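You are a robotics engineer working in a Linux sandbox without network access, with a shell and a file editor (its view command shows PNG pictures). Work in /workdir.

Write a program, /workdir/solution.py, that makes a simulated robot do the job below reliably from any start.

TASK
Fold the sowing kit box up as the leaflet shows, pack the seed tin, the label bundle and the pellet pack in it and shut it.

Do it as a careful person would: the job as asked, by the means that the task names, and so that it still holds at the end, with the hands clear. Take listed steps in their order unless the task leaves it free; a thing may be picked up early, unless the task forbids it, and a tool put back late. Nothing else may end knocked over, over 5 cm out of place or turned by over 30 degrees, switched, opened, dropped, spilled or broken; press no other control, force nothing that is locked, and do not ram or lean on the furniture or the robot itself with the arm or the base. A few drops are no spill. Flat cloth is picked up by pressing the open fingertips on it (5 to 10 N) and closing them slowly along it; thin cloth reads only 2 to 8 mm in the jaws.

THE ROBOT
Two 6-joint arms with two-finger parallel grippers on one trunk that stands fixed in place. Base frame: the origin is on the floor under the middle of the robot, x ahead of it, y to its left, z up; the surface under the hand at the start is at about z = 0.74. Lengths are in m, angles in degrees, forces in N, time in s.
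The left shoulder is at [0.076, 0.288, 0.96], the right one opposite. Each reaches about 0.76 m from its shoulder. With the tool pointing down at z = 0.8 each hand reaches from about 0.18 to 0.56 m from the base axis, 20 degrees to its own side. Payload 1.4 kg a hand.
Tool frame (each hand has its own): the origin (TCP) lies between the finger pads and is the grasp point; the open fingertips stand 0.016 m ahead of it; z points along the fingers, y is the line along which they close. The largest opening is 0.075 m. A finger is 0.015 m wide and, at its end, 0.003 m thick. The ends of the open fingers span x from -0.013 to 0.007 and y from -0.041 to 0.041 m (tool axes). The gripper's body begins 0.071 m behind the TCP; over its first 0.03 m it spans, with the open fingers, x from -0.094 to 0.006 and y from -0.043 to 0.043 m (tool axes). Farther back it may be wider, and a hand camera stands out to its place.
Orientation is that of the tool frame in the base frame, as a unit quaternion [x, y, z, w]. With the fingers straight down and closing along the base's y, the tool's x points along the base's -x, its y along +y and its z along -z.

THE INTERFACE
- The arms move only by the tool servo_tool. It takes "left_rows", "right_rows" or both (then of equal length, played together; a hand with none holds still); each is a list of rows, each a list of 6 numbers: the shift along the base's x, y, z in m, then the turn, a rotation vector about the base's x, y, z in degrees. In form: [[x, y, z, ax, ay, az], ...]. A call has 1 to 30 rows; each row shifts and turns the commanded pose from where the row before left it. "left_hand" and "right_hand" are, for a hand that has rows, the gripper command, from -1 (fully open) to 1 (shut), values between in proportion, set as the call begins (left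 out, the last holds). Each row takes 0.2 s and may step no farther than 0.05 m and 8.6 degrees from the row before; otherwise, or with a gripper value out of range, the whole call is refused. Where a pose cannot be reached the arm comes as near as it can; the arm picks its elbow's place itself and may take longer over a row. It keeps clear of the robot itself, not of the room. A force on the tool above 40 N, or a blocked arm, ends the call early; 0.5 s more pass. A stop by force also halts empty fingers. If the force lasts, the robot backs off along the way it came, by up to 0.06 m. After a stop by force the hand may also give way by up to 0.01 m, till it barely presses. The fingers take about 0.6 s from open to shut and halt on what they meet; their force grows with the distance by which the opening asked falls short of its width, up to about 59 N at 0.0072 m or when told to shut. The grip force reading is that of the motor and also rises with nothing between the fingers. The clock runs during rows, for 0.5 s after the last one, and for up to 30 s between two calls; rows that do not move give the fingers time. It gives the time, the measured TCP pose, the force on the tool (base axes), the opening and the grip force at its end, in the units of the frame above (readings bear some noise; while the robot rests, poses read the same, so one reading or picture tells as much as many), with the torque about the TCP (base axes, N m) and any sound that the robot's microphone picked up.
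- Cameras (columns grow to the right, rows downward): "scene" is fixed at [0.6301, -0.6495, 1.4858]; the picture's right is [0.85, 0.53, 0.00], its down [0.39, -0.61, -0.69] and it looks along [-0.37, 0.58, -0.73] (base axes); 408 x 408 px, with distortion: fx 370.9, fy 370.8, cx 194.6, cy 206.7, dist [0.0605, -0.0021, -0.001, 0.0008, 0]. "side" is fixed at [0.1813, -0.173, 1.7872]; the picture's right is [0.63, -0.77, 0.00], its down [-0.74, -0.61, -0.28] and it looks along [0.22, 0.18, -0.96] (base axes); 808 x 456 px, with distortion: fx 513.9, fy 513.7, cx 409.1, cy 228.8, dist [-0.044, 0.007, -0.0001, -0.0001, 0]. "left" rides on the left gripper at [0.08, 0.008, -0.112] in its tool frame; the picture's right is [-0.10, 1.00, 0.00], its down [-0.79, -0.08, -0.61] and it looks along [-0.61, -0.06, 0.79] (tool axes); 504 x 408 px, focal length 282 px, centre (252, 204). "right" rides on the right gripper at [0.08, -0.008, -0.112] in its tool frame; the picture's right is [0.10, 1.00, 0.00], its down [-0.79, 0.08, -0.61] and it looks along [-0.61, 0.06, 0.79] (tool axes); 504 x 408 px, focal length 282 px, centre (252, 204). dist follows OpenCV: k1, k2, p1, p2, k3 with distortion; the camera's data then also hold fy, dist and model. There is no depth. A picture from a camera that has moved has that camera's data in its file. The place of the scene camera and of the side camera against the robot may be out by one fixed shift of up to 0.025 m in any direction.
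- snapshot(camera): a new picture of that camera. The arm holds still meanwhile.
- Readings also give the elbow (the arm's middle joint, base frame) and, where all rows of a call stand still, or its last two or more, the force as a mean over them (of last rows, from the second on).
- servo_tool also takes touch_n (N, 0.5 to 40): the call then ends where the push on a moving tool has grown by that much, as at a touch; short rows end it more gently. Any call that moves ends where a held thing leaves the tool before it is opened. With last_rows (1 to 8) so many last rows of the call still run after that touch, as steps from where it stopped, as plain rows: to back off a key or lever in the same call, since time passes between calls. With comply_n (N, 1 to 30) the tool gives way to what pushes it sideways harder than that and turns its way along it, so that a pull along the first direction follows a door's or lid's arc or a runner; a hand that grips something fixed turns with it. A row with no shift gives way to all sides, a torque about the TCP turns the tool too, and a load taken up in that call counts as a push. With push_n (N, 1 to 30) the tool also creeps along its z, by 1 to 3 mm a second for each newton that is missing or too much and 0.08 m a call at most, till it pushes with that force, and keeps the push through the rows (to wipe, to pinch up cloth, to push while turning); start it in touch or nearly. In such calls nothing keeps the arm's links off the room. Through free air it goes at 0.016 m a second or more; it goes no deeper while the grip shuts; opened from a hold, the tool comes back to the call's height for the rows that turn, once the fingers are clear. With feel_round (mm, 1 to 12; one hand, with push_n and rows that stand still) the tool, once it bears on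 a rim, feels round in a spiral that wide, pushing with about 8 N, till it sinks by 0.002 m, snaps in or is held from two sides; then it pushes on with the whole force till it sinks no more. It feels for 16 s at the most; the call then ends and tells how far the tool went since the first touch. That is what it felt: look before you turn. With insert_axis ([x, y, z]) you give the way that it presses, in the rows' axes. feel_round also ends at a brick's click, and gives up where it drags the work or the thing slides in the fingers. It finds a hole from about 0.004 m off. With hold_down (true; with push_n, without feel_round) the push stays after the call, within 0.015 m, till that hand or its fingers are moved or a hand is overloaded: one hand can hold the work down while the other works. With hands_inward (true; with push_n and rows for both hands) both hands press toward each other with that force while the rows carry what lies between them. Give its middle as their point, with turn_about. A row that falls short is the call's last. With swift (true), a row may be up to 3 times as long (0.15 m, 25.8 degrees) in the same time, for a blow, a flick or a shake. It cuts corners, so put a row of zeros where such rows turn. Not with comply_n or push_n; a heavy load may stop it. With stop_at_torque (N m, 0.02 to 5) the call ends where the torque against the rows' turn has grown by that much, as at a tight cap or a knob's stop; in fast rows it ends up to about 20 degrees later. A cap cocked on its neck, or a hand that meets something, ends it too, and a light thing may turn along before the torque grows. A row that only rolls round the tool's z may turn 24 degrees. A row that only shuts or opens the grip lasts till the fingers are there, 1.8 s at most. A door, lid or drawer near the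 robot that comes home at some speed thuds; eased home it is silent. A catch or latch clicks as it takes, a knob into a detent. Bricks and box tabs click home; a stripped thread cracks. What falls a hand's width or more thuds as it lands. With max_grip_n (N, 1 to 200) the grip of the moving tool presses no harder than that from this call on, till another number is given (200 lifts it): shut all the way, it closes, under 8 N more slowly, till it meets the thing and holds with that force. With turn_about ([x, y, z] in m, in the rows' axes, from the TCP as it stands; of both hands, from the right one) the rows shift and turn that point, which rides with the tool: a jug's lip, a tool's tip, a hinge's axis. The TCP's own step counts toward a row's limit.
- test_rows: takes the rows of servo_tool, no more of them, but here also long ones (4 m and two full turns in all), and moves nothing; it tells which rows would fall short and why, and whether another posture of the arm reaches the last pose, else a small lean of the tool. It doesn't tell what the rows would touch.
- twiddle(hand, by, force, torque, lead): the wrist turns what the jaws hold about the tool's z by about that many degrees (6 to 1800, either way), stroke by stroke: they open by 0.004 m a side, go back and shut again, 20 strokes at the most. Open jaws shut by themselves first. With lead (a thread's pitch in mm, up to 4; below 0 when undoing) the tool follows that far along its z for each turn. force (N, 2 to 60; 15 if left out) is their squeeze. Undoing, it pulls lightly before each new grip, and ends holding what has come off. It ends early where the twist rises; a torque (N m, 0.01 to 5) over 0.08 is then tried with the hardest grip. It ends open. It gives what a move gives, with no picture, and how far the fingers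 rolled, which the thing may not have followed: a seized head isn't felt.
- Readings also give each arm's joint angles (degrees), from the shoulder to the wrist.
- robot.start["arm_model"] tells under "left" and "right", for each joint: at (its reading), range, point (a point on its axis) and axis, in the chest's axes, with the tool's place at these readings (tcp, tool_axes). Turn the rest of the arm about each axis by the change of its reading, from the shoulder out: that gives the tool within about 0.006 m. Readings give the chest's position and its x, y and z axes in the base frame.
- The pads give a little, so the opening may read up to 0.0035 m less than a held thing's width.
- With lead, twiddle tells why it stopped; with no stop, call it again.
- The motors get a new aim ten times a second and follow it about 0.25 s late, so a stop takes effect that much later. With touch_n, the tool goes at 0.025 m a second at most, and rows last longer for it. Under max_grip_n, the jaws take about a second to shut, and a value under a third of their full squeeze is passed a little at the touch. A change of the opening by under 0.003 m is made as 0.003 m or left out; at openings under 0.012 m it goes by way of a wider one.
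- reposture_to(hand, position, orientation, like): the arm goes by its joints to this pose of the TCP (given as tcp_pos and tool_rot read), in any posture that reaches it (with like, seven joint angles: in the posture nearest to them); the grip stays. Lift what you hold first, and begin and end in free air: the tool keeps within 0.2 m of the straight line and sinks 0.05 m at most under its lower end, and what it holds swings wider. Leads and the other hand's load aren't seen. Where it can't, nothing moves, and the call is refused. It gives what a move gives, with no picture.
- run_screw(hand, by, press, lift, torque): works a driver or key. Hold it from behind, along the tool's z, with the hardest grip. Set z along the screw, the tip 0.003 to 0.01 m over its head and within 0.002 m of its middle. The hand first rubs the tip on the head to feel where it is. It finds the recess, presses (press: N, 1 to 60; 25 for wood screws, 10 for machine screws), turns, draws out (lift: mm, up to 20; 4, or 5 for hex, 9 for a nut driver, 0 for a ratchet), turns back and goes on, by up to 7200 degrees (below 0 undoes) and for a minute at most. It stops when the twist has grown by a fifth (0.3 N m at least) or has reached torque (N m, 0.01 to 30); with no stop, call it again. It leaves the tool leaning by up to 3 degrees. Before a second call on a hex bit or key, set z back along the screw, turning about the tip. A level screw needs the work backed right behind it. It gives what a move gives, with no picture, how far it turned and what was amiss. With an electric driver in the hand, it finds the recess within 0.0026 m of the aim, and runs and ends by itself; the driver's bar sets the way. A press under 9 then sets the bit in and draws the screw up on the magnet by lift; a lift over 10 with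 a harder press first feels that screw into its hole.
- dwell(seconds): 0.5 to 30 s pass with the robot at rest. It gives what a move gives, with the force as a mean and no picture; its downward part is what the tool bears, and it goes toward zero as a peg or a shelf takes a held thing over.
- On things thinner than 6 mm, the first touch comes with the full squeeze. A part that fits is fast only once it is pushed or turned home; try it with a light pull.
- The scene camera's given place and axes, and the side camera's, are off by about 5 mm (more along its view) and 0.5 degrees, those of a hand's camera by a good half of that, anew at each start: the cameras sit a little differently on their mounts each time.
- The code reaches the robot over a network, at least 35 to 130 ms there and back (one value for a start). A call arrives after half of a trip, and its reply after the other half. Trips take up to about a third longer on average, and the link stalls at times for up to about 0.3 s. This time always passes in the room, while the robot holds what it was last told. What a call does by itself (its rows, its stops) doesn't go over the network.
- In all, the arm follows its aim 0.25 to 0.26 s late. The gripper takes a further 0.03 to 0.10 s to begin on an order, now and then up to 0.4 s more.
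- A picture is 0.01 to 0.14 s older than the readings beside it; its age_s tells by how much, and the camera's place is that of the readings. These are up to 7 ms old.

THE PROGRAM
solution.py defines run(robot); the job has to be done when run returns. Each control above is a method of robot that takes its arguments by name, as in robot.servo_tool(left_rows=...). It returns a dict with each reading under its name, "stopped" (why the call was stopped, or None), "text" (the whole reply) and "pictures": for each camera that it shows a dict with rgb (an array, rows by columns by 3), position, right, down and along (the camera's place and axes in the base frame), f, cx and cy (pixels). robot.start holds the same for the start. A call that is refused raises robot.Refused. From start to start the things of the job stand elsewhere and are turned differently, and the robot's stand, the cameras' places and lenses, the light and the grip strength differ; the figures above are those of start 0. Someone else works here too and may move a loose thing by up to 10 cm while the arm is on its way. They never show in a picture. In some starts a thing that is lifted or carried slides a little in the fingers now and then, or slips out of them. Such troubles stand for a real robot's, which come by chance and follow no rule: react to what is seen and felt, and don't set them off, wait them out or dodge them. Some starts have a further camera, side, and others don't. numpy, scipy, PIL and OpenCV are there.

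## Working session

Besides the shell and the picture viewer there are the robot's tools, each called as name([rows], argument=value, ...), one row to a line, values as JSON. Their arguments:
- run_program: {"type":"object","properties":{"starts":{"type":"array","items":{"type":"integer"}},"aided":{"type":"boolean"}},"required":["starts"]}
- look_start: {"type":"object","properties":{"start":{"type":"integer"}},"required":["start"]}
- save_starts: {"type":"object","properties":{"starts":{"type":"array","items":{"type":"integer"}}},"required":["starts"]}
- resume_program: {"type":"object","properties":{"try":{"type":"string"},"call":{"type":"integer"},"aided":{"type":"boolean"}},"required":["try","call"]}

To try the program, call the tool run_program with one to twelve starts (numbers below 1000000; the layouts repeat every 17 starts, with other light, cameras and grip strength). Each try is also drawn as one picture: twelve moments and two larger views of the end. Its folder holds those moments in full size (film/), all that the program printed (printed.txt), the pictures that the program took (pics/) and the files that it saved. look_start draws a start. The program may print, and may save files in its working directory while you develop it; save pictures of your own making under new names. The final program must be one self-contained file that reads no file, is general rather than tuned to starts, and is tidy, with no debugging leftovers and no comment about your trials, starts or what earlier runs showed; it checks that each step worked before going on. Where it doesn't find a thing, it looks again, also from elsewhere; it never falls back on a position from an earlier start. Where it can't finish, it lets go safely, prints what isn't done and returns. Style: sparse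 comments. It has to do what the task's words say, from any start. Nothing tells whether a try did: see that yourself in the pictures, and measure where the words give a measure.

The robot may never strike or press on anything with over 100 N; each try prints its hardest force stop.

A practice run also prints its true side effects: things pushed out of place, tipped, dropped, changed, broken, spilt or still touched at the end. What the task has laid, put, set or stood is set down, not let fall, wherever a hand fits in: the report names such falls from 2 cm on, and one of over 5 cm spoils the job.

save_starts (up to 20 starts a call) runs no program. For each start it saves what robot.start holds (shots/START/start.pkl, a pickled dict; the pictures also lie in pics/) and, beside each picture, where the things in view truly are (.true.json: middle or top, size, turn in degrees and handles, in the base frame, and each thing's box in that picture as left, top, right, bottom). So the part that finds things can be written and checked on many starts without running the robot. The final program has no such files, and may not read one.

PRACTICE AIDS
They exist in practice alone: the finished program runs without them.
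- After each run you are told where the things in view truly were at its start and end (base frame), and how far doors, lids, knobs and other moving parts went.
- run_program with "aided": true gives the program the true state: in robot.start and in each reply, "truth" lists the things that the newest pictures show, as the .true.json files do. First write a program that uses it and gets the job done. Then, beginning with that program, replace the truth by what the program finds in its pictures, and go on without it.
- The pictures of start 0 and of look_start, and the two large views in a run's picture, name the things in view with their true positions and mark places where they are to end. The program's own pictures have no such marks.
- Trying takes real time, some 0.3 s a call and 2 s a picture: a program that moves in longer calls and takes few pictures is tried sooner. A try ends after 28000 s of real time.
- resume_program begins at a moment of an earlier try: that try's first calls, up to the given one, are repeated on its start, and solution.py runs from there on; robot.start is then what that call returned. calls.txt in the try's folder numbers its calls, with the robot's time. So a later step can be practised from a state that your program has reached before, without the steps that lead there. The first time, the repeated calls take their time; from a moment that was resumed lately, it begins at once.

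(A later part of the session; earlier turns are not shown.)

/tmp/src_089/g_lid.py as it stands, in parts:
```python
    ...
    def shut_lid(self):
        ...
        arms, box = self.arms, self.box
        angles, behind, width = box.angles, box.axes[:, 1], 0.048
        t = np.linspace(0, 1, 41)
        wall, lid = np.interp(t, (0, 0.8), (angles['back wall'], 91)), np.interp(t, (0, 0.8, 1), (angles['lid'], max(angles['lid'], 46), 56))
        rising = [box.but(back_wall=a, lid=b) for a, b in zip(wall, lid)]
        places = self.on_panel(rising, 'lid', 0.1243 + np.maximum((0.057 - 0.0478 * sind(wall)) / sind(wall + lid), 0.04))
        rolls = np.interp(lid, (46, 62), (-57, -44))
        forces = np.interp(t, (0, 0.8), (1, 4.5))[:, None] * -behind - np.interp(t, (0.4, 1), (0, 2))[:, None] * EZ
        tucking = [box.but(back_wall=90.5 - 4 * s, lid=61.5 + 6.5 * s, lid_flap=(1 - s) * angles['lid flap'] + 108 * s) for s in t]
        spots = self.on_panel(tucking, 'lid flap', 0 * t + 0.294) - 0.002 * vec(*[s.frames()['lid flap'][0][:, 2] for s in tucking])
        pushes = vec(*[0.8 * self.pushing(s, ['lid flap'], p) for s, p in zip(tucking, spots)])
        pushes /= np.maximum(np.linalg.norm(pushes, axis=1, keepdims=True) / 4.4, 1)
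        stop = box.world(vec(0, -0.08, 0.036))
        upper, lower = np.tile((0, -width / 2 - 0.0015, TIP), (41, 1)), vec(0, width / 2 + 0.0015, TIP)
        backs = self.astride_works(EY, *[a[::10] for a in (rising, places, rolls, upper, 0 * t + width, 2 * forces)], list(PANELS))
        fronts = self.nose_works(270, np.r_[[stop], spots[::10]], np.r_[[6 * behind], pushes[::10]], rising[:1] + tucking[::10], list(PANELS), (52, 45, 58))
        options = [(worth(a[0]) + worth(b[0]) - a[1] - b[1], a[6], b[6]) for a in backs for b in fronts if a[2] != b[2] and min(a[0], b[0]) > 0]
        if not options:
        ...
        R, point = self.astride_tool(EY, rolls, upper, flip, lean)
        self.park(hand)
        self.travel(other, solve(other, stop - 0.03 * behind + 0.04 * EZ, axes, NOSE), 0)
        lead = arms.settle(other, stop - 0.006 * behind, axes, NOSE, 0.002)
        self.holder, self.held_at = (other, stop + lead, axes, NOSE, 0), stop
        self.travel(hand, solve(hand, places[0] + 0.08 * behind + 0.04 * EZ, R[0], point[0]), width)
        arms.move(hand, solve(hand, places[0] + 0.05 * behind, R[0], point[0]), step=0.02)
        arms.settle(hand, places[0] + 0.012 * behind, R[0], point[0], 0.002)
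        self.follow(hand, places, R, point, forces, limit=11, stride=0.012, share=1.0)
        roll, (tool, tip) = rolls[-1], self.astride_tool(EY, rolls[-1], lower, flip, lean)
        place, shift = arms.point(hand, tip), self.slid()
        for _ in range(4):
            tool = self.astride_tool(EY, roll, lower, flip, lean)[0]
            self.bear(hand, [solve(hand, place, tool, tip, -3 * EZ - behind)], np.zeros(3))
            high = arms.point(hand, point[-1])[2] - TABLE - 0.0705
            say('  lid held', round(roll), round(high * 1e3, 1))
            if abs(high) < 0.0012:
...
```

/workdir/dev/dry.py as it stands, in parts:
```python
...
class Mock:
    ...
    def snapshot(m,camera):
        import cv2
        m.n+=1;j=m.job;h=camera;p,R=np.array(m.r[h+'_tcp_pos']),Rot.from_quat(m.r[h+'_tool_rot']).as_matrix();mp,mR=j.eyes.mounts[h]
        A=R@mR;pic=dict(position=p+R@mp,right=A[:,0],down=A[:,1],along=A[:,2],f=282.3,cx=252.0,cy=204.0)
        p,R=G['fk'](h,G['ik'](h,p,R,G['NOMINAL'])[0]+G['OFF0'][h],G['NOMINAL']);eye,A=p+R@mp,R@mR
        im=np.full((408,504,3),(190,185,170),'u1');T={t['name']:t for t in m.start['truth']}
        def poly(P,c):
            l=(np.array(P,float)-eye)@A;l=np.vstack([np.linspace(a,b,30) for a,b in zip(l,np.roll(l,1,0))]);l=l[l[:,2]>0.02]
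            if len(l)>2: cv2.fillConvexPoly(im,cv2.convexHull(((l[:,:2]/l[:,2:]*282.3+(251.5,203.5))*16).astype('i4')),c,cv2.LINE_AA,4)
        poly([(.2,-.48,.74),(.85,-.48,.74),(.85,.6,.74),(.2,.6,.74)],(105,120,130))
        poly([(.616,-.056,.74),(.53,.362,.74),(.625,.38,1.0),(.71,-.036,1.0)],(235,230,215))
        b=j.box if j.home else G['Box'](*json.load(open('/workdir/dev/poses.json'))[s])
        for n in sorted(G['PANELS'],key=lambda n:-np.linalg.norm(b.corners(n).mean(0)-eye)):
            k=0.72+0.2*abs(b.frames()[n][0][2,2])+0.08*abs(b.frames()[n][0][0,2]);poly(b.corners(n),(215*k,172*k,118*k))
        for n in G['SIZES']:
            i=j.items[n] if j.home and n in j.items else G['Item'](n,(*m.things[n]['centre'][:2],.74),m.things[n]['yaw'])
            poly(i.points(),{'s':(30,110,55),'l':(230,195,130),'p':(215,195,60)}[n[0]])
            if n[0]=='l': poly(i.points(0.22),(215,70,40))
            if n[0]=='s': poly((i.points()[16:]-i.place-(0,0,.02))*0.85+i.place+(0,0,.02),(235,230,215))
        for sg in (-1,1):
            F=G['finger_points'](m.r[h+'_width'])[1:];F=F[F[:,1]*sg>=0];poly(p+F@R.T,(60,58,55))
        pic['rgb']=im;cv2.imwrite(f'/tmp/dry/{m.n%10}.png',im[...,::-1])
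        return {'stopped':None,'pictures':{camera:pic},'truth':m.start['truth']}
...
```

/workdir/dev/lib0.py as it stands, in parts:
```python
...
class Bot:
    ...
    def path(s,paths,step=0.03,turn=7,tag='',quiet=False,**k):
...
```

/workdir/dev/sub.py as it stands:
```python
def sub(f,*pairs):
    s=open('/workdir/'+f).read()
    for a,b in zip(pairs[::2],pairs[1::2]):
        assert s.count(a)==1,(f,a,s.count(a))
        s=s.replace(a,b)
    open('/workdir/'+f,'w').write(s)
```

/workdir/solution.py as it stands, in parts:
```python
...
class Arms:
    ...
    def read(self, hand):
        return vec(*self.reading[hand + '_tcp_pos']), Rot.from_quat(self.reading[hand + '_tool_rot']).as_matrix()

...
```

```bash
cd /workdir && for s in 51 67; do awk '/STEP shut the lid 1/{f=1} /STEP shut the lid 2/{f=0} f' runs/089_start$s/out.txt | sed 's/LS=.*RLW=[0-9?]*([-+0-9]*)//' | grep -v "      err" | cut -c1-150 | tail -n +8 | awk '!(/^#[0-9]+ L\[[^]]*\] w48 f\[[^]]*\] R\[[^]]*\] w0 f\[[^]]*\] *$/)'; done; cat dev/tuck.py
```

```text
#759 L[-4 217 34] w48 f[-0 0 -1] 
#760 L[-5 179 31] w48 f[-0 -1 1] BW=39
#761 L[-5 180 34] w48 f[-1 -0 1] BW=40
#762 L[-3 180 35] w48 f[1 0 -0] 
#763 L[-4 159 33] w48 f[-1 -1 0] R[1 -79 36] w0 f[-1 1 1] BW=44 L=1 box 379 -54 -0.9
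#764 L[-3 153 46] w48 f[-2 0 1] R[4 -85 31] w0 f[0 -0 -0] BW=49
#765 L[2 135 50] w48 f[-0 -1 -0] R[1 -81 32] w0 f[1 -0 -0] BW=58 box 380 -57 -1.2
#766 L[2 126 58] w48 f[-2 -0 1] R[3 -81 31] w0 f[0 1 -1] BW=65 box 378 -58 0.0 tilt1
#767 L[1 109 63] w48 f[1 -0 1] R[3 -81 31] w0 f[-0 1 1] BW=77 L=2 box 379 -58 -0.9
#768 L[3 94 66] w48 f[1 -1 0] R[4 -81 31] w0 f[2 -0 -0] BW=87 L=3 box 379 -59 -0.9
#769 L[6 83 65] w48 f[1 -3 -0] R[4 -79 29] w0 f[1 2 -1] BW=91 L=10 box 379 -62 -0.9
#770 L[6 72 63] w48 f[-1 -4 -1] R[4 -78 29] w0 f[-0 2 -0] L=27 LBE=99 box 379 -63 -0.9
#771 L[6 62 55] w48 f[-0 -3 -2] R[5 -78 30] w0 f[1 3 -0] L=49
#772 L[6 59 52] w48 f[-1 -3 -1] R[6 -79 31] w0 f[2 3 -0] L=59 box 379 -62 -0.2
#773 L[6 59 51] w49 f[-1 -1 -4] R[3 -79 30] w0 f[-0 2 -0] L=60
  lid held -49 -0.1
#774 R[10 -122 114] w0 f[0 0 -0] WT=80
#775 R[11 -84 115] w0 f[-1 -0 0] 
#776 R[8 -82 116] w0 f[-2 1 1] 
#777 L[6 60 51] w48 f[-1 0 -3] R[11 -75 105] w0 f[0 0 -1] L=61 box 379 -63 -0.2
#778 L[6 60 50] w49 f[-0 -2 -2] R[11 -69 94] w0 f[-0 1 -2] L=62 LF=78 box 378 -63 -0.9
#779 L[5 59 50] w49 f[-0 -4 -4] R[4 -60 88] w0 f[2 2 -2] LF=102 LBE=98
#780 L[5 59 51] w48 f[-0 -4 -2] R[7 -53 87] w0 f[-1 3 0] L=60 LF=114 box 377 -65 -0.9
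#781 L[5 60 49] w48 f[1 -7 -7] R[7 -52 79] w0 f[-1 4 0] L=66 LF=122 box 377 -66 -0.9
#782 L[6 59 48] w48 f[0 -6 -8] R[8 -51 70] w0 f[-0 3 1] L=70 LF=132 box 376 -68 -1.1
#783 L[6 61 47] w48 f[2 -7 -10] R[8 -50 62] w0 f[-1 3 1] L=74 LF=135 box 376 -69 -1.1
#784 L[5 61 46] w48 f[1 -7 -10] R[7 -48 53] w0 f[0 4 1] L=79 LF=141 LBE=99 box 376 -71 -1.1
#785 L[6 62 39] w49 f[-1 -2 -9] R[10 -69 97] w0 f[-0 -0 0] BW=90 L=92 LF=88 LBE=98 box 376 -72 -1.1
#786 R[10 -41 101] w0 f[-1 0 0] 
#787 R[12 -42 50] w0 f[0 0 0] 
#788 R[10 -44 46] w0 f[-2 1 -2] 
#789 R[10 -45 44] w0 f[-1 2 -8] 
#790 L[0 75 117] w48 f[2 -1 0] 
#791 R[11 -41 130] w0 f[1 -0 1] BW=88 L=93 LF=87 LBE=97 RBE=97
#792 L[-67 143 234] w0 f[-0 0 -0] 
#794 R[-55 -101 237] w0 f[0 -0 -0]  box 376 -72 -1.0
LOOK #795 t1419 cpu2.6 box 376 -72 -1.1 err -0.2 0.2 -0.1 FW=90 WT=80 IW=100 BW=88 L=93 LF=87(+23)  ed tin[9 5] bundle[10 4]-0
#796 L[-25 451 241] w0 f[-2 0 -0]  box 376 -72 -1.1
#797 R[-2 -310 241] w0 f[-0 -1 -1] 
DONE
#788 R[2 185 39] w48 f[1 -0 -1] BW=40
#789 R[1 183 38] w48 f[-0 -1 0] 
#790 L[-0 -79 39] w0 f[2 1 0] R[2 166 41] w48 f[2 -1 1] BW=45 box 380 51 -179.1
#791 L[12 -79 44] w0 f[0 1 0] R[1 150 42] w48 f[1 0 0] BW=49 L=1 LBE=96 box 380 42 -179.1
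#792 L[13 -79 44] w0 f[1 -0 0] R[9 147 52] w48 f[2 -1 2] BW=53 box 376 41 178.1
#793 L[12 -79 44] w0 f[-1 -0 -1] R[9 132 59] w48 f[-0 -1 -0] BW=63 box 376 40 178.3
#794 L[13 -79 44] w0 f[-0 0 -0] R[9 117 62] w48 f[0 -0 0] BW=72 L=2 box 377 40 178.9
#795 L[13 -79 44] w0 f[-1 -0 0] R[7 103 64] w48 f[-1 -1 0] BW=81 box 377 40 179.1
#796 L[12 -79 44] w0 f[-1 1 0] R[7 88 64] w48 f[1 -2 -0] BW=91 L=3 box 377 40 179.3
#797 L[8 -78 45] w0 f[0 3 -1] R[8 81 63] w48 f[-2 -4 -3] L=14 box 378 43 179.8
#798 L[8 -78 45] w0 f[-0 3 -0] R[6 66 57] w48 f[-1 -3 -1] L=39 LBE=97 RBE=97 box 378 42 180.0
#799 L[9 -77 45] w0 f[-2 3 0] R[5 60 51] w48 f[1 -3 -1] L=58 box 378 42 -180.0
#800 L[2 -87 37] w0 f[0 0 1] R[5 62 53] w48 f[1 -0 -2] L=54
  lid held -49 1.5
#801 L[2 -87 37] w0 f[-0 -1 -0] R[5 62 53] w48 f[0 -1 -2] L=55
  lid held -47 1.0
#802 L[13 -120 120] w0 f[-1 -0 0] 
#803 L[11 -77 122] w0 f[1 1 0] 
#804 L[10 -70 111] w0 f[0 1 -1] R[5 63 53] w48 f[2 -0 -1] LF=72
#805 L[10 -66 97] w0 f[0 2 -1] R[5 63 51] w48 f[1 -0 -2] BW=90 L=59 LF=88 RBE=96
#806 L[9 -56 91] w0 f[0 4 -1] R[6 63 51] w48 f[-0 -1 -2] LF=108
#807 L[8 -44 89] w0 f[1 2 1] R[5 63 54] w48 f[-0 -2 -2] BW=91 L=53 LF=109 box 377 45 -180.0
#808 L[9 -44 81] w0 f[-0 2 0] R[6 64 53] w48 f[1 -4 -5] L=55 LF=111
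#809 L[8 -44 72] w0 f[1 2 0] R[5 64 52] w48 f[0 -6 -7] L=59 LF=114
#810 L[8 -45 63] w0 f[1 2 1] R[6 63 51] w48 f[-0 -5 -9] L=63 LF=117 box 377 45 -179.8
#811 L[8 -45 54] w0 f[-0 2 1] R[6 64 51] w48 f[-1 -4 -8] L=67 box 377 46 -179.8
#812 L[8 -74 93] w0 f[1 3 3] R[6 67 55] w48 f[-1 -4 -14] L=59 LF=61
#813 L[8 -51 88] w0 f[3 4 4] L=54 LF=98
#814 L[9 -46 44] w0 f[1 1 1] BW=88 L=74 LF=115
#815 L[9 -47 41] w0 f[0 2 -2] L=75 LF=114
#816 L[9 -47 40] w0 f[3 3 -6] 
#817 R[10 80 123] w48 f[-0 0 0] L=49 LF=66 box 377 46 -179.6
#818 L[12 -37 131] w0 f[1 0 -0] BW=67 box 377 46 -179.3
#819 R[59 127 243] w0 f[1 -0 -0] L=40 LF=65 box 376 46 -179.9
#821 L[61 -120 240] w0 f[-1 -1 -0] BW=50 box 376 46 -179.8
LOOK #822 t1452 cpu2.7 box 377 49 180.6 err 1.5 2.8 0.4 FW=90 WT=79 IW=100 BW=50(-3) L=40(+3) LF=65(-2)  bundle[-13 5]2 t pack[2 6]1
import glob,re,sys,numpy as np
c=lambda a:np.cos(np.radians(a));s=lambda a:np.sin(np.radians(a))
for p in sys.argv[1:]:
  for d in sorted(glob.glob(f'/workdir/runs/{p}*')):
    A={'BW':0,'L':0,'LF':0};on=False;out=[]
    for l in open(d+'/out.txt'):
        if l.startswith('#') or l.startswith('LOOK'):
            for k,v in re.findall(r' (BW|L|LF)=(-?\d+)',l): A[k]=int(v)
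        if l.startswith('shut '): front=re.search(r' (left|right) \[',l)[1][0].upper();on=True;out=[];rest=A['LF'];held=''
        if on and l.startswith('  lid held'): held=l.split()[2]+'/'+l.split()[3]
        if on and l.startswith('#'):
            m=re.search(front+r'\[(-?\d+) (-?\d+) (-?\d+)\]',l)
            if m and A['L']>45 and A['BW']>70 and int(m[3])>70 and int(m[2])>-85 and A['L']<88 and ' L[' in l and ' R[' in l:
                y,z=int(m[2]),int(m[3]);a=A['BW'];b=a+A['L'];f=b+A['LF']
                cy,cz=76.5+47.8*c(a)+143.3*c(b),1.5+47.8*s(a)+143.3*s(b)
                out.append(f"({y},{z}|{A['BW']} {A['L']} {A['LF']}|{(y-cy)*c(f)+(z-cz)*s(f):.0f} tip{cy+42.5*c(f):.0f},{cz+42.5*s(f):.0f})")
        if on and l.startswith('LOOK'):
            on=False;print(d.split('/')[-1],'rest',rest,held,'->',A,'\n   ',' '.join(out[:6]))
```

```bash
cd /workdir && python dev/tuck.py 085 086 088 089 | cut -c1-250
```

```text
085_start27 rest 56 -49/-0.4 -> {'BW': 88, 'L': 93, 'LF': 87} 
    (-64,116|91 61 56|12 tip-88,97) (-63,103|89 66 64|12 tip-86,83) (-61,92|86 73 78|11 tip-77,65) (-52,87|85 73 114|16 tip-51,60) (-51,79|86 75 126|17 tip-43,55)
085_start28 rest 57 -49/-0.3 -> {'BW': 57, 'L': 43, 'LF': 52} 
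    (-60,115|91 61 57|9 tip-88,96) (-61,100|87 71 58|7 tip-88,78) (-58,91|86 76 68|3 tip-84,61) (-56,90|86 77 83|0 tip-74,52) (-55,89|86 78 84|-1 tip-74,49) (-55,88|86 78 84|-0 tip-74,49)
085_start28 rest 52 -60/-1.4 -> {'BW': 88, 'L': 93, 'LF': 87} 
    (-64,115|88 62 58|19 tip-83,101) (-61,101|84 69 69|20 tip-78,86) (-51,91|84 68 105|26 tip-55,75) (-41,92|86 61 122|35 tip-41,85) (-40,83|90 61 133|37 tip-39,78) (-38,72|90 67 143|38 tip-34,68)
085_start31 rest 55 -47/-0.6 -> {'BW': 88, 'L': 95, 'LF': 85} 
    (-67,111|90 59 65|24 tip-82,99) (-64,95|88 66 81|22 tip-75,77) (-52,88|86 68 112|24 tip-52,70) (-45,88|90 58 126|37 tip-42,83) (-44,79|90 63 131|36 tip-41,73) (-42,71|91 67 137|35 tip-39,64)
085_start33 rest 59 -60/-2.9 -> {'BW': 51, 'L': 43, 'LF': 76} 
    (-67,114|91 56 69|26 tip-79,102) (-65,101|89 61 82|27 tip-73,87) (-57,91|89 62 104|29 tip-59,78) (-49,87|91 54 109|45 tip-53,91) (-41,80|91 55 118|49 tip-48,87) (-35,72|91 59 129|50 tip-42,79)
086_start34 rest 55 -57/-1.1 -> {'BW': 50, 'L': 38, 'LF': 68} 
    (-72,108|90 58 69|32 tip-79,100) (-65,95|90 60 87|31 tip-71,85) (-55,89|89 60 107|35 tip-56,82) (-43,89|91 51 104|47 tip-55,99) (-41,82|91 53 106|49 tip-55,94) (-35,72|91 56 117|54 tip-49,85)
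086_start34 rest 68 -49/-0.8 -> {'BW': 88, 'L': 95, 'LF': 85} 
    (-68,98|89 64 70|24 tip-81,85) (-59,91|87 70 93|15 tip-67,65) (-54,85|86 70 110|23 tip-54,65) (-53,77|88 71 119|24 tip-50,59)
086_start35 rest 18 -51/-1.1 -> {'BW': 52, 'L': 52, 'LF': -6} 
    (-77,119|91 56 28|32 tip-87,131) (-72,102|91 56 28|25 tip-87,131) (-61,91|91 56 28|13 tip-87,131) (-46,96|91 53 26|-1 tip-82,141) (-40,88|91 55 16|-16 tip-84,143) (-40,78|91 61 -4|-30 tip-87,139)
086_start35 rest -6 -60/-7.1 -> {'BW': 50, 'L': 51, 'LF': 2} 
    (-68,95|86 78 12|11 tip-100,92) (-47,96|86 76 7|-9 tip-98,102) (-44,85|90 80 7|-20 tip-107,76)
086_start35 rest 2 -60/-7.2 -> {'BW': 50, 'L': 52, 'LF': 2} 
    (-76,120|85 73 2|28 tip-92,117) (-73,103|86 76 2|19 tip-97,105) (-63,93|86 78 2|6 tip-99,99) (-47,97|85 76 2|-7 tip-95,108) (-47,87|90 80 2|-16 tip-107,80)
086_start35 rest 2 -60/-7.3 -> {'BW': 50, 'L': 52, 'LF': 1} 
    (-73,131|85 72 2|30 tip-91,120) (-76,111|85 74 2|25 tip-93,114) (-68,98|86 77 2|12 tip-98,102) (-54,99|85 76 2|0 tip-95,108) (-43,97|85 76 2|-11 tip-95,108) (-43,88|90 80 2|-19 tip-107,80)
086_start35 rest 1 -60/-7.8 -> {'BW': 50, 'L': 52, 'LF': 1} 
    (-75,121|85 72 1|28 tip-91,121) (-72,102|86 76 1|17 tip-97,106) (-64,91|86 79 1|6 tip-100,97) (-45,94|86 78 1|-11 tip-99,100) (-44,85|90 82 1|-19 tip-108,74)
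086_start35 rest 1 -60/-9.3 -> {'BW': 50, 'L': 52, 'LF': 1} 
    (-73,131|85 75 1|29 tip-94,112) (-76,110|85 75 1|25 tip-94,112) (-71,97|86 78 1|15 tip-99,100) (-55,97|86 77 1|-0 tip-98,103) (-45,99|86 76 1|-9 tip-97,106) (-46,88|90 86 1|-19 tip-109,62)
086_start35 rest 1 -60/-6.6 -> {'BW': 50, 'L': 52, 'LF': 1} 
    (-72,129|85 72 1|28 tip-91,121) (-77,109|85 75 1|25 tip-94,112) (-67,97|86 78 1|11 tip-99,100) (-50,97|86 76 1|-5 tip-97,106) (-48,88|90 80 1|-14 tip-107,81)
086_start36 rest 62 -49/0.8 -> {'BW': 88, 'L': 93, 'LF': 87} 
    (-70,104|91 61 67|23 tip-84,90) (-66,94|89 65 82|23 tip-75,77) (-56,86|88 66 109|27 tip-56,70) (-47,88|91 59 125|33 tip-45,79) (-47,80|91 63 130|33 tip-43,71) (-46,71|91 67 135|34 tip-41,64)
086_start37 rest 57 -49/-1.2 -> {'BW': 88, 'L': 93, 'LF': 87} 
    (-71,104|91 63 57|19 tip-90,90) (-67,92|88 69 70|19 tip-83,74) (-56,88|85 73 99|15 tip-62,61) (-43,85|88 65 130|30 tip-40,73) (-44,79|91 66 140|29 tip-37,67) (-43,72|91 70 146|29 tip-34,62)
086_start42 rest 54 -49/-0.1 -> {'BW': 50, 'L': 45, 'LF': 1} 
    (-73,110|91 61 54|23 tip-89,98) (-67,97|91 62 78|23 tip-79,81) (-60,91|90 62 98|27 tip-65,77) (-32,90|88 48 73|35 tip-62,128) (-27,81|91 46 69|27 tip-67,128) (-26,72|91 47 78|39 tip-65,120)
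086_start42 rest 1 -60/-1.6 -> {'BW': 52, 'L': 53, 'LF': -6} 
    (-77,125|88 61 1|29 tip-81,144) (-68,106|83 61 1|13 tip-68,158) (-66,93|83 61 1|3 tip-68,158) (-47,98|83 61 1|-9 tip-68,158) (-43,95|83 61 1|-14 tip-68,158) (-43,86|88 64 -7|-22 tip-83,141)
086_start42 rest -6 -60/-1.8 -> {'BW': 88, 'L': 96, 'LF': -72} 
    (-76,124|84 67 -6|29 tip-79,143) (-71,103|83 64 -6|11 tip-71,154) (-63,93|82 63 -6|-3 tip-66,159) (-47,96|82 62 -6|-14 tip-64,162) (-46,87|85 69 -13|-17 tip-81,139) (-47,77|89 72 -33|-22 tip-84,129)
086_start42 rest -72 -60/-2.6 -> {'BW': 50, 'L': 57, 'LF': -27} 
    (-57,97|84 68 -37|-12 tip-63,155) (-49,87|83 64 -37|-34 tip-52,167) (-48,80|86 76 -37|-16 tip-81,128) (-49,72|87 78 -42|-18 tip-83,122) (-80,95|90 84 -67|33 tip-78,105)
086_start42 rest -27 -60/-3.2 -> {'BW': 50, 'L': 57, 'LF': -28} 
    (-78,129|84 68 -27|29 tip-69,151) (-75,107|83 65 -27|3 tip-61,161) (-68,96|83 65 -27|-10 tip-61,161) (-51,98|83 64 -27|-19 tip-59,164) (-45,95|83 64 -27|-24 tip-59,164) (-45,86|86 74 -33|-16 tip-80,132)
086_start42 rest -28 -60/-2.2 -> {'BW': 50, 'L': 57, 'LF': -28} 
    (-77,129|84 67 -28|27 tip-67,154) (-71,106|82 63 -28|-6 tip-54,169) (-65,96|82 63 -28|-17 tip-54,169) (-50,96|82 62 -28|-26 tip-51,171) (-44,96|82 62 -28|-28 tip-51,171) (-43,87|85 73 -31|-18 tip-78,137)
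086_start42 rest -28 -60/-4.6 -> {'BW': 50, 'L': 57, 'LF': -28} 
    (-78,129|85 71 -28|34 tip-76,141) (-72,107|84 67 -28|6 tip-67,154) (-69,95|83 66 -28|-9 tip-62,159) (-51,96|83 65 -28|-19 tip-60,162) (-50,88|87 74 -34|-10 tip-82,130) (-54,77|90 74 -38|-14 tip-86,123)
086_start43 rest 59 -53/-0.7 -> {'BW': 88, 'L': 93, 'LF': 87} 
    (-71,105|91 60 67|25 tip-83,93) (-67,92|88 65 80|28 tip-75,80) (-54,86|85 71 104|22 tip-58,66) (-46,87|89 59 122|38 tip-44,83) (-40,80|91 61 135|38 tip-38,76) (-36,72|91 66 146|39 tip-33,70)
086_start46 rest 58 -49/-0.2 -> {'BW': 88, 'L': 94, 'LF': 86} 
    (-74,107|91 60 59|27 tip-86,98) (-68,95|91 62 81|25 tip-77,80) (-58,88|91 62 104|27 tip-62,73) (-47,89|91 56 120|38 tip-47,85) (-45,80|91 63 130|33 tip-43,71)
086_start47 rest 60 -49/0.1 -> {'BW': 88, 'L': 95, 'LF': 85} 
    (-71,104|91 61 63|24 tip-86,92) (-66,93|90 65 80|21 tip-78,75) (-54,85|88 67 109|25 tip-56,68) (-55,78|91 68 118|23 tip-53,58)
086_start49 rest 53 -49/-0.1 -> {'BW': 88, 'L': 92, 'LF': 87} 
    (-73,108|90 60 60|28 tip-84,100) (-66,94|90 62 83|28 tip-74,82) (-56,88|87 68 102|22 tip-60,68) (-44,87|91 59 127|34 tip-43,79) (-44,80|91 64 133|32 tip-41,69) (-41,73|91 68 142|33 tip-36,64)
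086_start50 rest 58 -51/0.3 -> {'BW': 50, 'L': 41, 'LF': 69} 
    (-73,106|90 58 72|34 tip-78,98) (-65,95|89 60 90|34 tip-67,87) (-57,89|89 60 106|36 tip-56,82) (-42,88|91 52 108|46 tip-53,95) (-41,81|91 54 112|49 tip-51,90) (-41,72|91 58 116|50 tip-51,81)
086_start50 rest 69 -52/-0.9 -> {'BW': 88, 'L': 95, 'LF': 85} 
    (-68,106|88 62 69|27 tip-79,94) (-64,93|86 67 83|27 tip-72,79) (-54,87|85 68 105|28 tip-56,73) (-50,87|86 66 114|30 tip-50,74) (-50,80|87 68 120|30 tip-47,67) (-50,72|90 69 128|30 tip-45,60)
088_start42 rest 57 -49/-0.4 -> {'BW': 88, 'L': 94, 'LF': 85} 
    (-74,110|90 62 57|24 tip-87,96) (-70,96|90 65 69|22 tip-84,80) (-61,90|89 66 92|22 tip-69,71) (-53,88|89 63 112|29 tip-54,74) (-53,80|90 65 119|30 tip-50,67) (-52,71|90 69 124|30 tip-48,59)
089_start51 rest 58 -49/-0.1 -> {'BW': 88, 'L': 93, 'LF': 87} 
    (-75,105|91 61 58|27 tip-88,95) (-69,94|91 62 78|27 tip-79,81) (-60,88|91 62 102|28 tip-63,73) (-53,87|91 60 114|32 tip-53,76) (-52,79|91 66 122|27 tip-50,63)
089_start52 rest 59 -49/-0.7 -> {'BW': 88, 'L': 95, 'LF': 85} 
    (-73,101|91 61 68|27 tip-83,89) (-64,91|90 62 92|29 tip-69,78) (-53,86|90 63 115|28 tip-53,72) (-53,79|91 66 121|26 tip-50,63)
089_start55 rest 59 -49/-0.2 -> {'BW': 88, 'L': 94, 'LF': 86} 
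    (-69,104|91 59 74|27 tip-79,91) (-66,94|89 64 83|26 tip-74,79) (-54,87|88 64 108|30 tip-56,75) (-50,87|88 64 114|30 tip-51,74) (-50,79|90 65 124|31 tip-47,68) (-50,71|91 68 128|31 tip-46,60)
089_start56 rest 56 -47/-0.6 -> {'BW': 88, 'L': 95, 'LF': 85} 
    (-75,107|91 62 56|24 tip-89,94) (-68,96|91 63 77|22 tip-80,79) (-61,91|90 62 98|28 tip-65,77) (-51,86|91 58 116|37 tip-51,81) (-51,77|91 65 124|31 tip-48,66)
089_start57 rest 52 -46/-0.1 -> {'BW': 50, 'L': 38, 'LF': 62} 
    (-72,104|91 54 62|39 tip-80,112) (-62,94|91 54 67|37 tip-78,109) (-51,88|91 53 79|39 tip-71,105) (-44,88|91 51 88|42 tip-65,105) (-45,81|91 53 92|46 tip-64,98) (-45,71|91 56 97|51 tip-63,89)
089_start57 rest 62 -60/-2.0 -> {'BW': 52, 'L': 53, 'LF': -7} 
    (-66,100|84 61 62|41 tip-74,112) (-56,92|84 61 62|36 tip-74,112) (-46,89|84 59 64|33 tip-71,116) (-46,82|85 60 67|34 tip-73,109) (-46,73|91 55 80|43 tip-73,99) (-73,88|91 70 -12|7 tip-96,118)
089_start57 rest 55 -60/-3.5 -> {'BW': 88, 'L': 95, 'LF': 85} 
    (-68,106|84 66 64|29 tip-78,97) (-63,94|84 67 81|31 tip-70,85) (-51,90|84 67 104|29 tip-55,77) (-44,88|84 65 116|35 tip-45,81) (-44,81|83 66 117|42 tip-43,80) (-44,71|87 69 127|37 tip-42,66)
089_start58 rest 60 -49/-0.7 -> {'BW': 88, 'L': 94, 'LF': 86} 
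    (-73,106|91 62 60|22 tip-88,91) (-67,94|91 64 79|20 tip-79,75) (-58,90|91 64 103|20 tip-63,68) (-49,88|91 59 119|33 tip-49,78) (-47,78|91 65 129|31 tip-44,67)
089_start59 rest 59 -49/-0.8 -> {'BW': 88, 'L': 95, 'LF': 85} 
    (-75,108|91 60 59|27 tip-86,98) (-68,96|91 61 80|27 tip-77,83) (-60,90|91 61 99|28 tip-65,76) (-49,87|91 56 117|41 tip-49,85) (-42,78|91 58 125|45 tip-44,81)
089_start61 rest 58 -46/-0.3 -> {'BW': 88, 'L': 95, 'LF': 85} 
    (-72,105|91 61 62|24 tip-86,93) (-66,93|91 64 82|21 tip-77,74) (-56,90|85 73 96|13 tip-64,62) (-54,87|85 73 104|16 tip-58,61) (-50,83|87 67 115|29 tip-51,70) (-46,76|91 66 131|31 tip-43,65)
089_start62 rest 57 -49/-1.0 -> {'BW': 88, 'L': 93, 'LF': 87} 
    (-71,106|91 61 58|23 tip-88,95) (-67,95|90 64 76|23 tip-80,80) (-58,90|89 67 97|18 tip-66,67) (-51,85|90 65 117|25 tip-52,67) (-51,78|91 67 123|26 tip-49,61)
089_start65 rest 57 -42/0.1 -> {'BW': 88, 'L': 95, 'LF': 85} 
    (-70,111|90 58 66|29 tip-80,101) (-64,96|90 61 89|27 tip-70,82) (-58,89|90 61 106|31 tip-58,77) (-51,87|91 58 116|36 tip-51,81) (-50,79|91 62 122|35 tip-48,72) (-50,72|91 66 124|34 tip-48,64)
089_start67 rest 58 -47/1.0 -> {'BW': 50, 'L': 40, 'LF': 65} 
    (-70,111|91 55 72|33 tip-77,103) (-66,97|90 59 88|33 tip-69,87) (-56,91|90 59 108|33 tip-56,82) (-44,89|91 53 109|44 tip-53,93) (-44,81|91 55 111|47 tip-53,88) (-44,72|91 59 114|48 tip-53,79)
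089_start67 rest 65 -49/-0.6 -> {'BW': 88, 'L': 95, 'LF': 85} 
    (-70,108|89 61 68|26 tip-80,95) (-63,94|85 68 82|26 tip-71,79) (-53,89|84 68 103|28 tip-56,75) (-50,87|84 68 111|30 tip-50,74) (-50,79|85 70 114|31 tip-50,67) (-50,71|87 72 121|30 tip-47,59)
```

```bash
cd /workdir && awk '/^#876 /{f=1} /^#884 /{f=0} f' runs/089_start57/out.txt | cut -c1-170; grep -n "SURVEY\|rig\|CALIB" runs/089_start57/out.txt | cut -c1-250
```

```text
#876 L[-10 85 65] w48 f[-1 -1 -0] R[-14 -78 42] w0 f[0 2 -0] BW=91 L=8 box 371 -17 1.2
      err 25 25 [-5 1 -2] slid [-14 11 0] ff [-0.0 -3.7 -0.8] felt [1.8 -9.1 -0.4]
#877 L[-17 78 61] w48 f[-1 -5 -1] R[-15 -77 43] w0 f[0 4 -0] L=19 LBE=99 RBE=100
      err 29 28 [2 -4 -0] slid [-15 13 0] ff [-0.0 -4.2 -1.1] felt [1.1 -10.5 -1.1]
#878 L[-17 66 56] w48 f[1 -4 -0] R[-13 -76 43] w0 f[0 4 1] L=39 LBE=100 box 371 -16 2.0
      err 32 32 [5 -1 0] slid [-12 13 0] ff [0.0 -4.5 -1.3] felt [1.1 -10.9 -1.0]
#879 L[-17 66 56] w48 f[2 -4 -1] R[-12 -76 43] w0 f[-1 5 1] L=41 box 371 -16 1.9
      err 32 32 [5 -0 0] slid [-11 14 0] ff [0.0 -4.5 -1.3] felt [1.2 -9.6 -0.8]
#880 L[-17 66 56] w48 f[1 -3 -2] R[-13 -76 44] w0 f[-1 3 0] 
      err 32 32 [5 -1 0] slid [-11 14 0] ff [0.0 -4.5 -1.3] felt [1.1 -8.8 -0.6]
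#881 L[-17 66 56] w48 f[1 -3 -2] R[-12 -76 44] w0 f[-3 4 1] 
      err 32 32 [5 -1 0] slid [-11 14 0] ff [0.0 -4.5 -1.3] felt [1.2 -9.3 -0.7]
#882 L[-17 66 56] w48 f[1 -3 -1] R[-13 -76 44] w0 f[1 4 -0] 
      err 32 32 [4 -1 0] slid [-12 14 0] ff [0.0 -4.5 -1.3] felt [1.1 -9.3 -0.7]
#883 L[-17 66 56] w48 f[1 -4 -1] R[-13 -76 44] w0 f[0 3 0]  box 371 -16 1.7
      err 32 32 [4 -1 0] slid [-12 13 0] ff [0.0 -4.5 -1.3] felt [1.2 -9.4 -0.7]
15:SURVEY #22 t54 cpu4.4 box 452 149 -20.2 err 1.7 -0.4 0.6  ed tin[2 1] bundle[7 -1]0 t pack[3 -2]-3
16:  leaflet [0.629 0.068] [0.742 0.489] near 0.274 right -0.446 home [0.374 -0.040 0.000] rig [0.2 0.0 -0.2 -2.9 1.3 -0.1 -14.2 -4.4 -0.5] [-0.5 0.4 0.0 1.5 1.8 -0.3 6.0 -3.4 -0.2]
18:carry pellet pack 28.5 right [-0.00 -0.00 1.00] to [420 -300 740] 180
38:carry pellet pack 26.4 right [-0.00 -0.00 1.00] to [400 -300 740] 180
61:shift 71.1 [-39 -94 10] left [-45 215 3] [-0.00 -0.00 1.00] right [-3 -142 3] [-0.00 -0.00 1.00]
82:shift 71.1 [-38 -88 9] left [8 262 3] [-0.00 -0.00 1.00] right [-0 -143 3] [-0.00 -0.00 1.00]
113:CALIBRATE #117 t248 cpu1.0 box 370 -49 0.6 err 0.9 -1.7 0.4  ed tin[2 1] bundle[7 -1]0 t pack[2 -2]0
114:  rig [-0.1 0.3 -0.2 -3.1 1.3 0.2 -14.9 -2.3 -0.1 0.1 -0.7 3.1 -0.9 -1.5 -0.1 -0.0 0.0] [-0.4 0.5 -0.1 1.4 2.0 -0.5 5.6 -4.7 -0.2 -0.2 -0.6 1.6 0.1 -4.8 0.1 0.0 -0.0]
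116:lift left side right 1 -7 42 [-78.5 -30.0 3.0]
135:STEP lift the right side 1
136:lift right side right -1 0 48 [78.5 -30.0 3.0]
157:left side right 1 0 0 -10 hold left [10.0 100.0 3.0] [0.01 0.67 0.74]
211:STEP fold the right side up 1
212:right side right -1 -20 0 -10 hold left [-10.0 100.0 3.0] [0.01 0.26 0.97]
285:lift inner wall right -1 -7 48 [-20.0 -128.5 3.0]
306:left front ear right 45.0 0.0 300.0 0.0 hold left [-0.0 100.0 3.0] [-0.18 0.18 0.97]
369:STEP turn the right front ear in 1
370:right front ear right 315.0 0.0 330.0 0.0 hold left [-0.0 100.0 3.0] [-0.00 -0.00 1.00]
429:left back ear left 90.0 15.0 270.0 0.0 hold right [0.0 -100.0 3.0] [-0.18 -0.18 0.97]
490:STEP turn the right back ear in 1
491:right back ear left 135.0 15.0 0.0 0.0 hold right [-0.0 -100.0 3.0] [-0.18 -0.18 0.97]
552:front right -1 0 hold left [0.0 55.0 3.0] [0.01 0.50 0.87]
595:STEP push the left side upright 1
596:left side right 0.0 0.0 90.0 0.0 hold left [-0.0 150.0 3.0] [0.35 0.35 0.87]
630:STEP push the right side upright 1
631:right side right 0.0 0.0 300.0 0.0 hold left [0.0 150.0 3.0] [0.00 0.26 0.97]
662:roll right -1 0 hold left [-0.0 55.0 3.0] [-0.47 0.48 0.74]
695:#480 L[7 54 9] w0 f[0 0 0] R[-1 -61 32] w34 f[-0 -0 -1] FW=89 WT=83 box 369 -53 1.0 stopped in row 1 (right hand): the held thing left the tool; the commanded pose is now the measured one
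750:STEP lift the right lid wing 1
751:lift right lid wing left 1 0 48 [74.0 211.0 3.0]
774:STEP lift the right lid wing 2
775:lift right lid wing left -1 0 48 [74.0 211.0 3.0]
823:left lid wing left 1 -20 0.013 -10 hold right [-0.0 110.0 3.0] [-0.01 -0.26 0.97]
867:STEP fold the right lid wing in 1
868:right lid wing left -1 10 -0.013 -25 hold right [-35.0 135.0 3.0] [-0.26 0.01 0.97]
937:lid flap left 1 0 0 -25 hold right [-0.0 110.0 3.0] [-0.01 -0.26 0.97]
975:lid left 1 20 hold right [-0.0 -15.0 3.0] [-0.19 -0.18 0.97]
1020:lid left [0.00 0.85 0.53] [-1.00 0.00 0.00] hold right [0.0 -30.0 3.0] [-0.50 0.01 0.87]
1067:carry seed tin -8.9 right [-0.71 -0.21 0.67] to [520 -300 740] 0
1084:pull seed tin right [-0.75 -0.23 0.62] [726 -105 760] [-96 -29 0]
1104:pull seed tin right [-0.68 -0.20 0.71] [725 -105 760] [-96 -29 0]
1119:carry seed tin 19.0 right [-0.53 -0.36 0.77] to [408 -42 743] 342
1146:carry label bundle 17.2 right [-0.50 0.00 0.87] to [374 15 743] 182
1174:carry pellet pack 31.4 right [-0.00 -0.00 1.00] to [343 -44 743] 272
1199:shut left 1 0 right [-0.00 -0.79 0.62] [-1.00 0.00 -0.00]
1290:shut left 1 0 right [-0.00 -0.79 0.62] [-1.00 0.00 -0.00]
1348:tow right [3 -39 -3] [-0.00 -0.00 1.00]
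1366:flap left 1 30 hold right [-28.0 -17.0 23.0] [-0.00 -0.50 0.87]
1405:shut left 1 0 right [-0.00 -0.79 0.62] [-1.00 0.00 -0.00]
```

```bash
cd /workdir && python - <<'E'
import sys;sys.path.insert(0,'/workdir/dev')
from sub import sub
sub('src/g_lid.py',"angles['lid flap'] + 108 * s)","angles['lid flap'] + 101 * s)",
 "0 * t + 0.294)","0 * t + 0.2905)",
 "limit=11, stride=0.012, share=1.0)","limit=14, stride=0.012, share=1.0)")
E
cat dev/build.py; cat dev/dry.py | head -80
```

```text
"""Builds the final solution.py: the sources without their say() lines."""
import ast,glob,re,sys
src=''.join(open(f).read() for f in sorted(glob.glob('/workdir/src/*.py')))
lines=src.split('\n')
drop=set()
for node in ast.walk(ast.parse(src)):
    if isinstance(node,ast.Expr) and isinstance(node.value,ast.Call) and getattr(node.value.func,'id','')=='say':
        drop|=set(range(node.lineno-1,node.end_lineno))
        for c in ast.walk(node):
            if isinstance(c,ast.Attribute) and c.attr in ('jaws','move','settle','run','call'): print('SIDE EFFECT in say:',lines[node.lineno-1].strip())
out='\n'.join(l for i,l in enumerate(lines) if i not in drop)
assert 'say(' not in out and 'fmt(' not in out
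tree=ast.parse(out)
for f in ast.walk(tree):
    if isinstance(f,ast.FunctionDef):
        st={n.id for n in ast.walk(f) if isinstance(n,ast.Name) and isinstance(n.ctx,ast.Store)}
        ld={n.id for n in ast.walk(f) if isinstance(n,ast.Name) and isinstance(n.ctx,ast.Load)}
        u=(st|{a.arg for a in f.args.args})-ld-{'_','self'}
        if u: print('unused in',f.name,u)
words=re.findall(r'\w+',out)
for n in ast.walk(tree):
    name=n.name if isinstance(n,(ast.FunctionDef,ast.ClassDef)) else None
    if name and words.count(name)<2 and name not in('run','__init__'): print('never used',name)
for n in tree.body:
    if isinstance(n,ast.Assign):
        for t in ast.walk(n):
            if isinstance(t,ast.Name) and isinstance(t.ctx,ast.Store) and t.id.isupper() and words.count(t.id)<2: print('never used',t.id)
    if isinstance(n,(ast.Import,ast.ImportFrom)):
        for a in n.names:
            if words.count(a.asname or a.name)<2: print('never used',a.name)
open(sys.argv[1] if len(sys.argv)>1 else '/workdir/solution.py','w').write(out)
print(len(out.split('\n')),'lines, longest',max(map(len,out.split('\n'))))
import sys,pickle,json,glob,os
import numpy as np
from scipy.spatial.transform import Rotation as Rot
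src=open('/workdir/solution.py').read()
s=int(sys.argv[1]) if len(sys.argv)>1 else 0
seen=set()
class Mock:
    class Refused(Exception): pass
    def __init__(m):
        m.start=pickle.load(open(f'/workdir/shots/{s}/start.pkl','rb'));th={}
        for f in glob.glob(f'/workdir/shots/{s}/pics/*.true.json'):
            for t in json.load(open(f))['things']: th[t['name']]=t
        m.things=dict(th)
        for n in G['SIZES']: m.things.setdefault(n,dict(centre=[.4,-.33],yaw=0))
        if G['STATE']: m.start.update(G['STATE']['reading']);th={('sowing kit box '+k if k in G['PANELS'] else k):v for k,v in G['STATE']['truth'].items()}
        m.start['truth']=list(th.values());m.r={k:v for k,v in m.start.items()};m.n=0
        m.aim={h:(np.array(m.r[h+'_tcp_pos']),Rot.from_quat(m.r[h+'_tool_rot']).as_matrix()) for h in('left','right')}
        if G['STATE']: m.aim=dict(G['STATE']['aim'])
    def servo_tool(m,**k):
        m.n+=1;r=dict(m.r)
        for h in('left','right'):
            if h+'_rows' not in k: continue
            if h+'_hand' in k: r[h+'_width']=max((1-k[h+'_hand'])/2*0.075,0.0) if k[h+'_hand']<1 or k.get('max_grip_n',200)==200 else (G['SIZES'][m.job.taken][1] if m.job.taken else 0.003)
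            p,R=m.aim[h]
            for row in k[h+'_rows']:
                assert np.linalg.norm(row[:3])<=0.05 and np.linalg.norm(row[3:])<=8.6
                p=p+row[:3];R=Rot.from_rotvec(row[3:],degrees=True).as_matrix()@R
                q,mg=G['ik'](h,p,R,G['NOMINAL'])
                if mg<0 and (m.n,h) not in seen: seen.add((m.n,h));print('row out of reach, call',m.n,h,np.round(q),round(mg,1))
            m.aim[h]=p,R;off=G['OFF0'][h] if 'OFF0' in G else 0;qa=q+off;qt=qa.copy()
            tips=np.array([[0.0015,sg*(r[h+'_width']/2+0.001),0.016] for sg in(1,-1)]);F=np.zeros(2)
            for it in range(200):
                pp,RR=G['fk'](h,qt,G['NOMINAL']);z=(pp+tips@RR.T)[:,2]
                if it==0 and z.min()>0.743: break
                F=np.maximum(F+(0.743-z)*60,0)
                qt=0.5*qt+0.5*(qa+np.degrees(sum(G['jacobian'](h,qt,t)[:,2]*f for t,f in zip(tips,F))/G['STIFFNESS']))
            pp,RR=G['fk'](h,qt-off,G['NOMINAL']);r[h+'_tcp_pos']=list(pp);r[h+'_tool_rot']=list(Rot.from_matrix(RR).as_quat());r[h+'_force']=[0,0,F.sum()]
            r[h+'_grip_force']=10
        m.r=r;return r
    def reposture_to(m,hand,position,orientation):
        m.aim[hand]=np.array(position),Rot.from_quat(orientation).as_matrix();return m.servo_tool(**{hand+'_rows':[[0]*6]})
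    def snapshot(m,camera):
        import cv2
        m.n+=1;j=m.job;h=camera;p,R=np.array(m.r[h+'_tcp_pos']),Rot.from_quat(m.r[h+'_tool_rot']).as_matrix();mp,mR=j.eyes.mounts[h]
        A=R@mR;pic=dict(position=p+R@mp,right=A[:,0],down=A[:,1],along=A[:,2],f=282.3,cx=252.0,cy=204.0)
        p,R=G['fk'](h,G['ik'](h,p,R,G['NOMINAL'])[0]+G['OFF0'][h],G['NOMINAL']);eye,A=p+R@mp,R@mR
        im=np.full((408,504,3),(190,185,170),'u1');T={t['name']:t for t in m.start['truth']}
        def poly(P,c):
            l=(np.array(P,float)-eye)@A;l=np.vstack([np.linspace(a,b,30) for a,b in zip(l,np.roll(l,1,0))]);l=l[l[:,2]>0.02]
            if len(l)>2: cv2.fillConvexPoly(im,cv2.convexHull(((l[:,:2]/l[:,2:]*282.3+(251.5,203.5))*16).astype('i4')),c,cv2.LINE_AA,4)
        poly([(.2,-.48,.74),(.85,-.48,.74),(.85,.6,.74),(.2,.6,.74)],(105,120,130))
        poly([(.616,-.056,.74),(.53,.362,.74),(.625,.38,1.0),(.71,-.036,1.0)],(235,230,215))
        b=j.box if j.home else G['Box'](*json.load(open('/workdir/dev/poses.json'))[s])
        for n in sorted(G['PANELS'],key=lambda n:-np.linalg.norm(b.corners(n).mean(0)-eye)):
            k=0.72+0.2*abs(b.frames()[n][0][2,2])+0.08*abs(b.frames()[n][0][0,2]);poly(b.corners(n),(215*k,172*k,118*k))
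        for n in G['SIZES']:
            i=j.items[n] if j.home and n in j.items else G['Item'](n,(*m.things[n]['centre'][:2],.74),m.things[n]['yaw'])
            poly(i.points(),{'s':(30,110,55),'l':(230,195,130),'p':(215,195,60)}[n[0]])
            if n[0]=='l': poly(i.points(0.22),(215,70,40))
            if n[0]=='s': poly((i.points()[16:]-i.place-(0,0,.02))*0.85+i.place+(0,0,.02),(235,230,215))
        for sg in (-1,1):
            F=G['finger_points'](m.r[h+'_width'])[1:];F=F[F[:,1]*sg>=0];poly(p+F@R.T,(60,58,55))
        pic['rgb']=im;cv2.imwrite(f'/tmp/dry/{m.n%10}.png',im[...,::-1])
        return {'stopped':None,'pictures':{camera:pic},'truth':m.start['truth']}
    def dwell(m,seconds): m.n+=1;return m.r
os.system('rm -rf /tmp/dry');os.makedirs('/tmp/dry',exist_ok=True);os.chdir('/tmp/dry')
G={'__name__':'sol','MOCK':True};exec(compile(src,'solution.py','exec'),G);m=Mock();G['run'](m);print('dry ok, calls',m.n)
```

```bash
cd /workdir && python dev/build.py && cp solution.py /tmp/clean_a.py && cat > /tmp/dryclean.py <<'E'
import re
s=open('/workdir/dev/dry.py').read()
s=s[:s.index("G={'__name__'")]+'''
G={'__name__':'sol'};exec(compile(src,'solution.py','exec'),G);G['STATE']=None
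G['OFF0']={'left': np.array([-0.6, -0.09, 0.01, -0.27, 2.12, -2.8]), 'right': np.array([0.29, 0.12, 0.14, 0.64, -1.96, -2.59])}
init=G['Job'].__init__
def wrapped(j,robot): init(j,robot);robot.job=j
G['Job'].__init__=wrapped
m=Mock();G['run'](m);print('dry ok, calls',m.n,dict(m.job.tries))
'''
exec(s)
E
cp /tmp/dryclean.py dev/dryclean.py; OMP_NUM_THREADS=1 timeout 500 python dev/dryclean.py 0 2>&1 | tail -5 | cut -c1-900
```

```text
2206 lines, longest 199
Not done: could not slide the box within reach (every try failed), nor what follows it.
dry ok, calls 1012 {'put the label bundle aside': 1, 'slide the box within reach': 31, 'measure the blank': 1, 'lift the left side': 1, ('left side', 'right', 1): 1, 'lift the right side': 1, ('right side', 'right', -1): 1, 'fold the left side up': 1, 'fold the right side up': 1, 'lift the inner wall': 1, ('inner wall', 'right', -1): 1, 'turn the left front ear in': 1, 'turn the right front ear in': 1, 'turn the left back ear in': 1, 'turn the right back ear in': 1, 'fold the front wall up': 1, 'push the left side upright': 1, 'push the right side upright': 1, 'roll the front wall over the ears': 1, 'click the tabs home': 4, 'lift the left lid wing': 1, ('left lid wing', 'left', -1): 1}
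```

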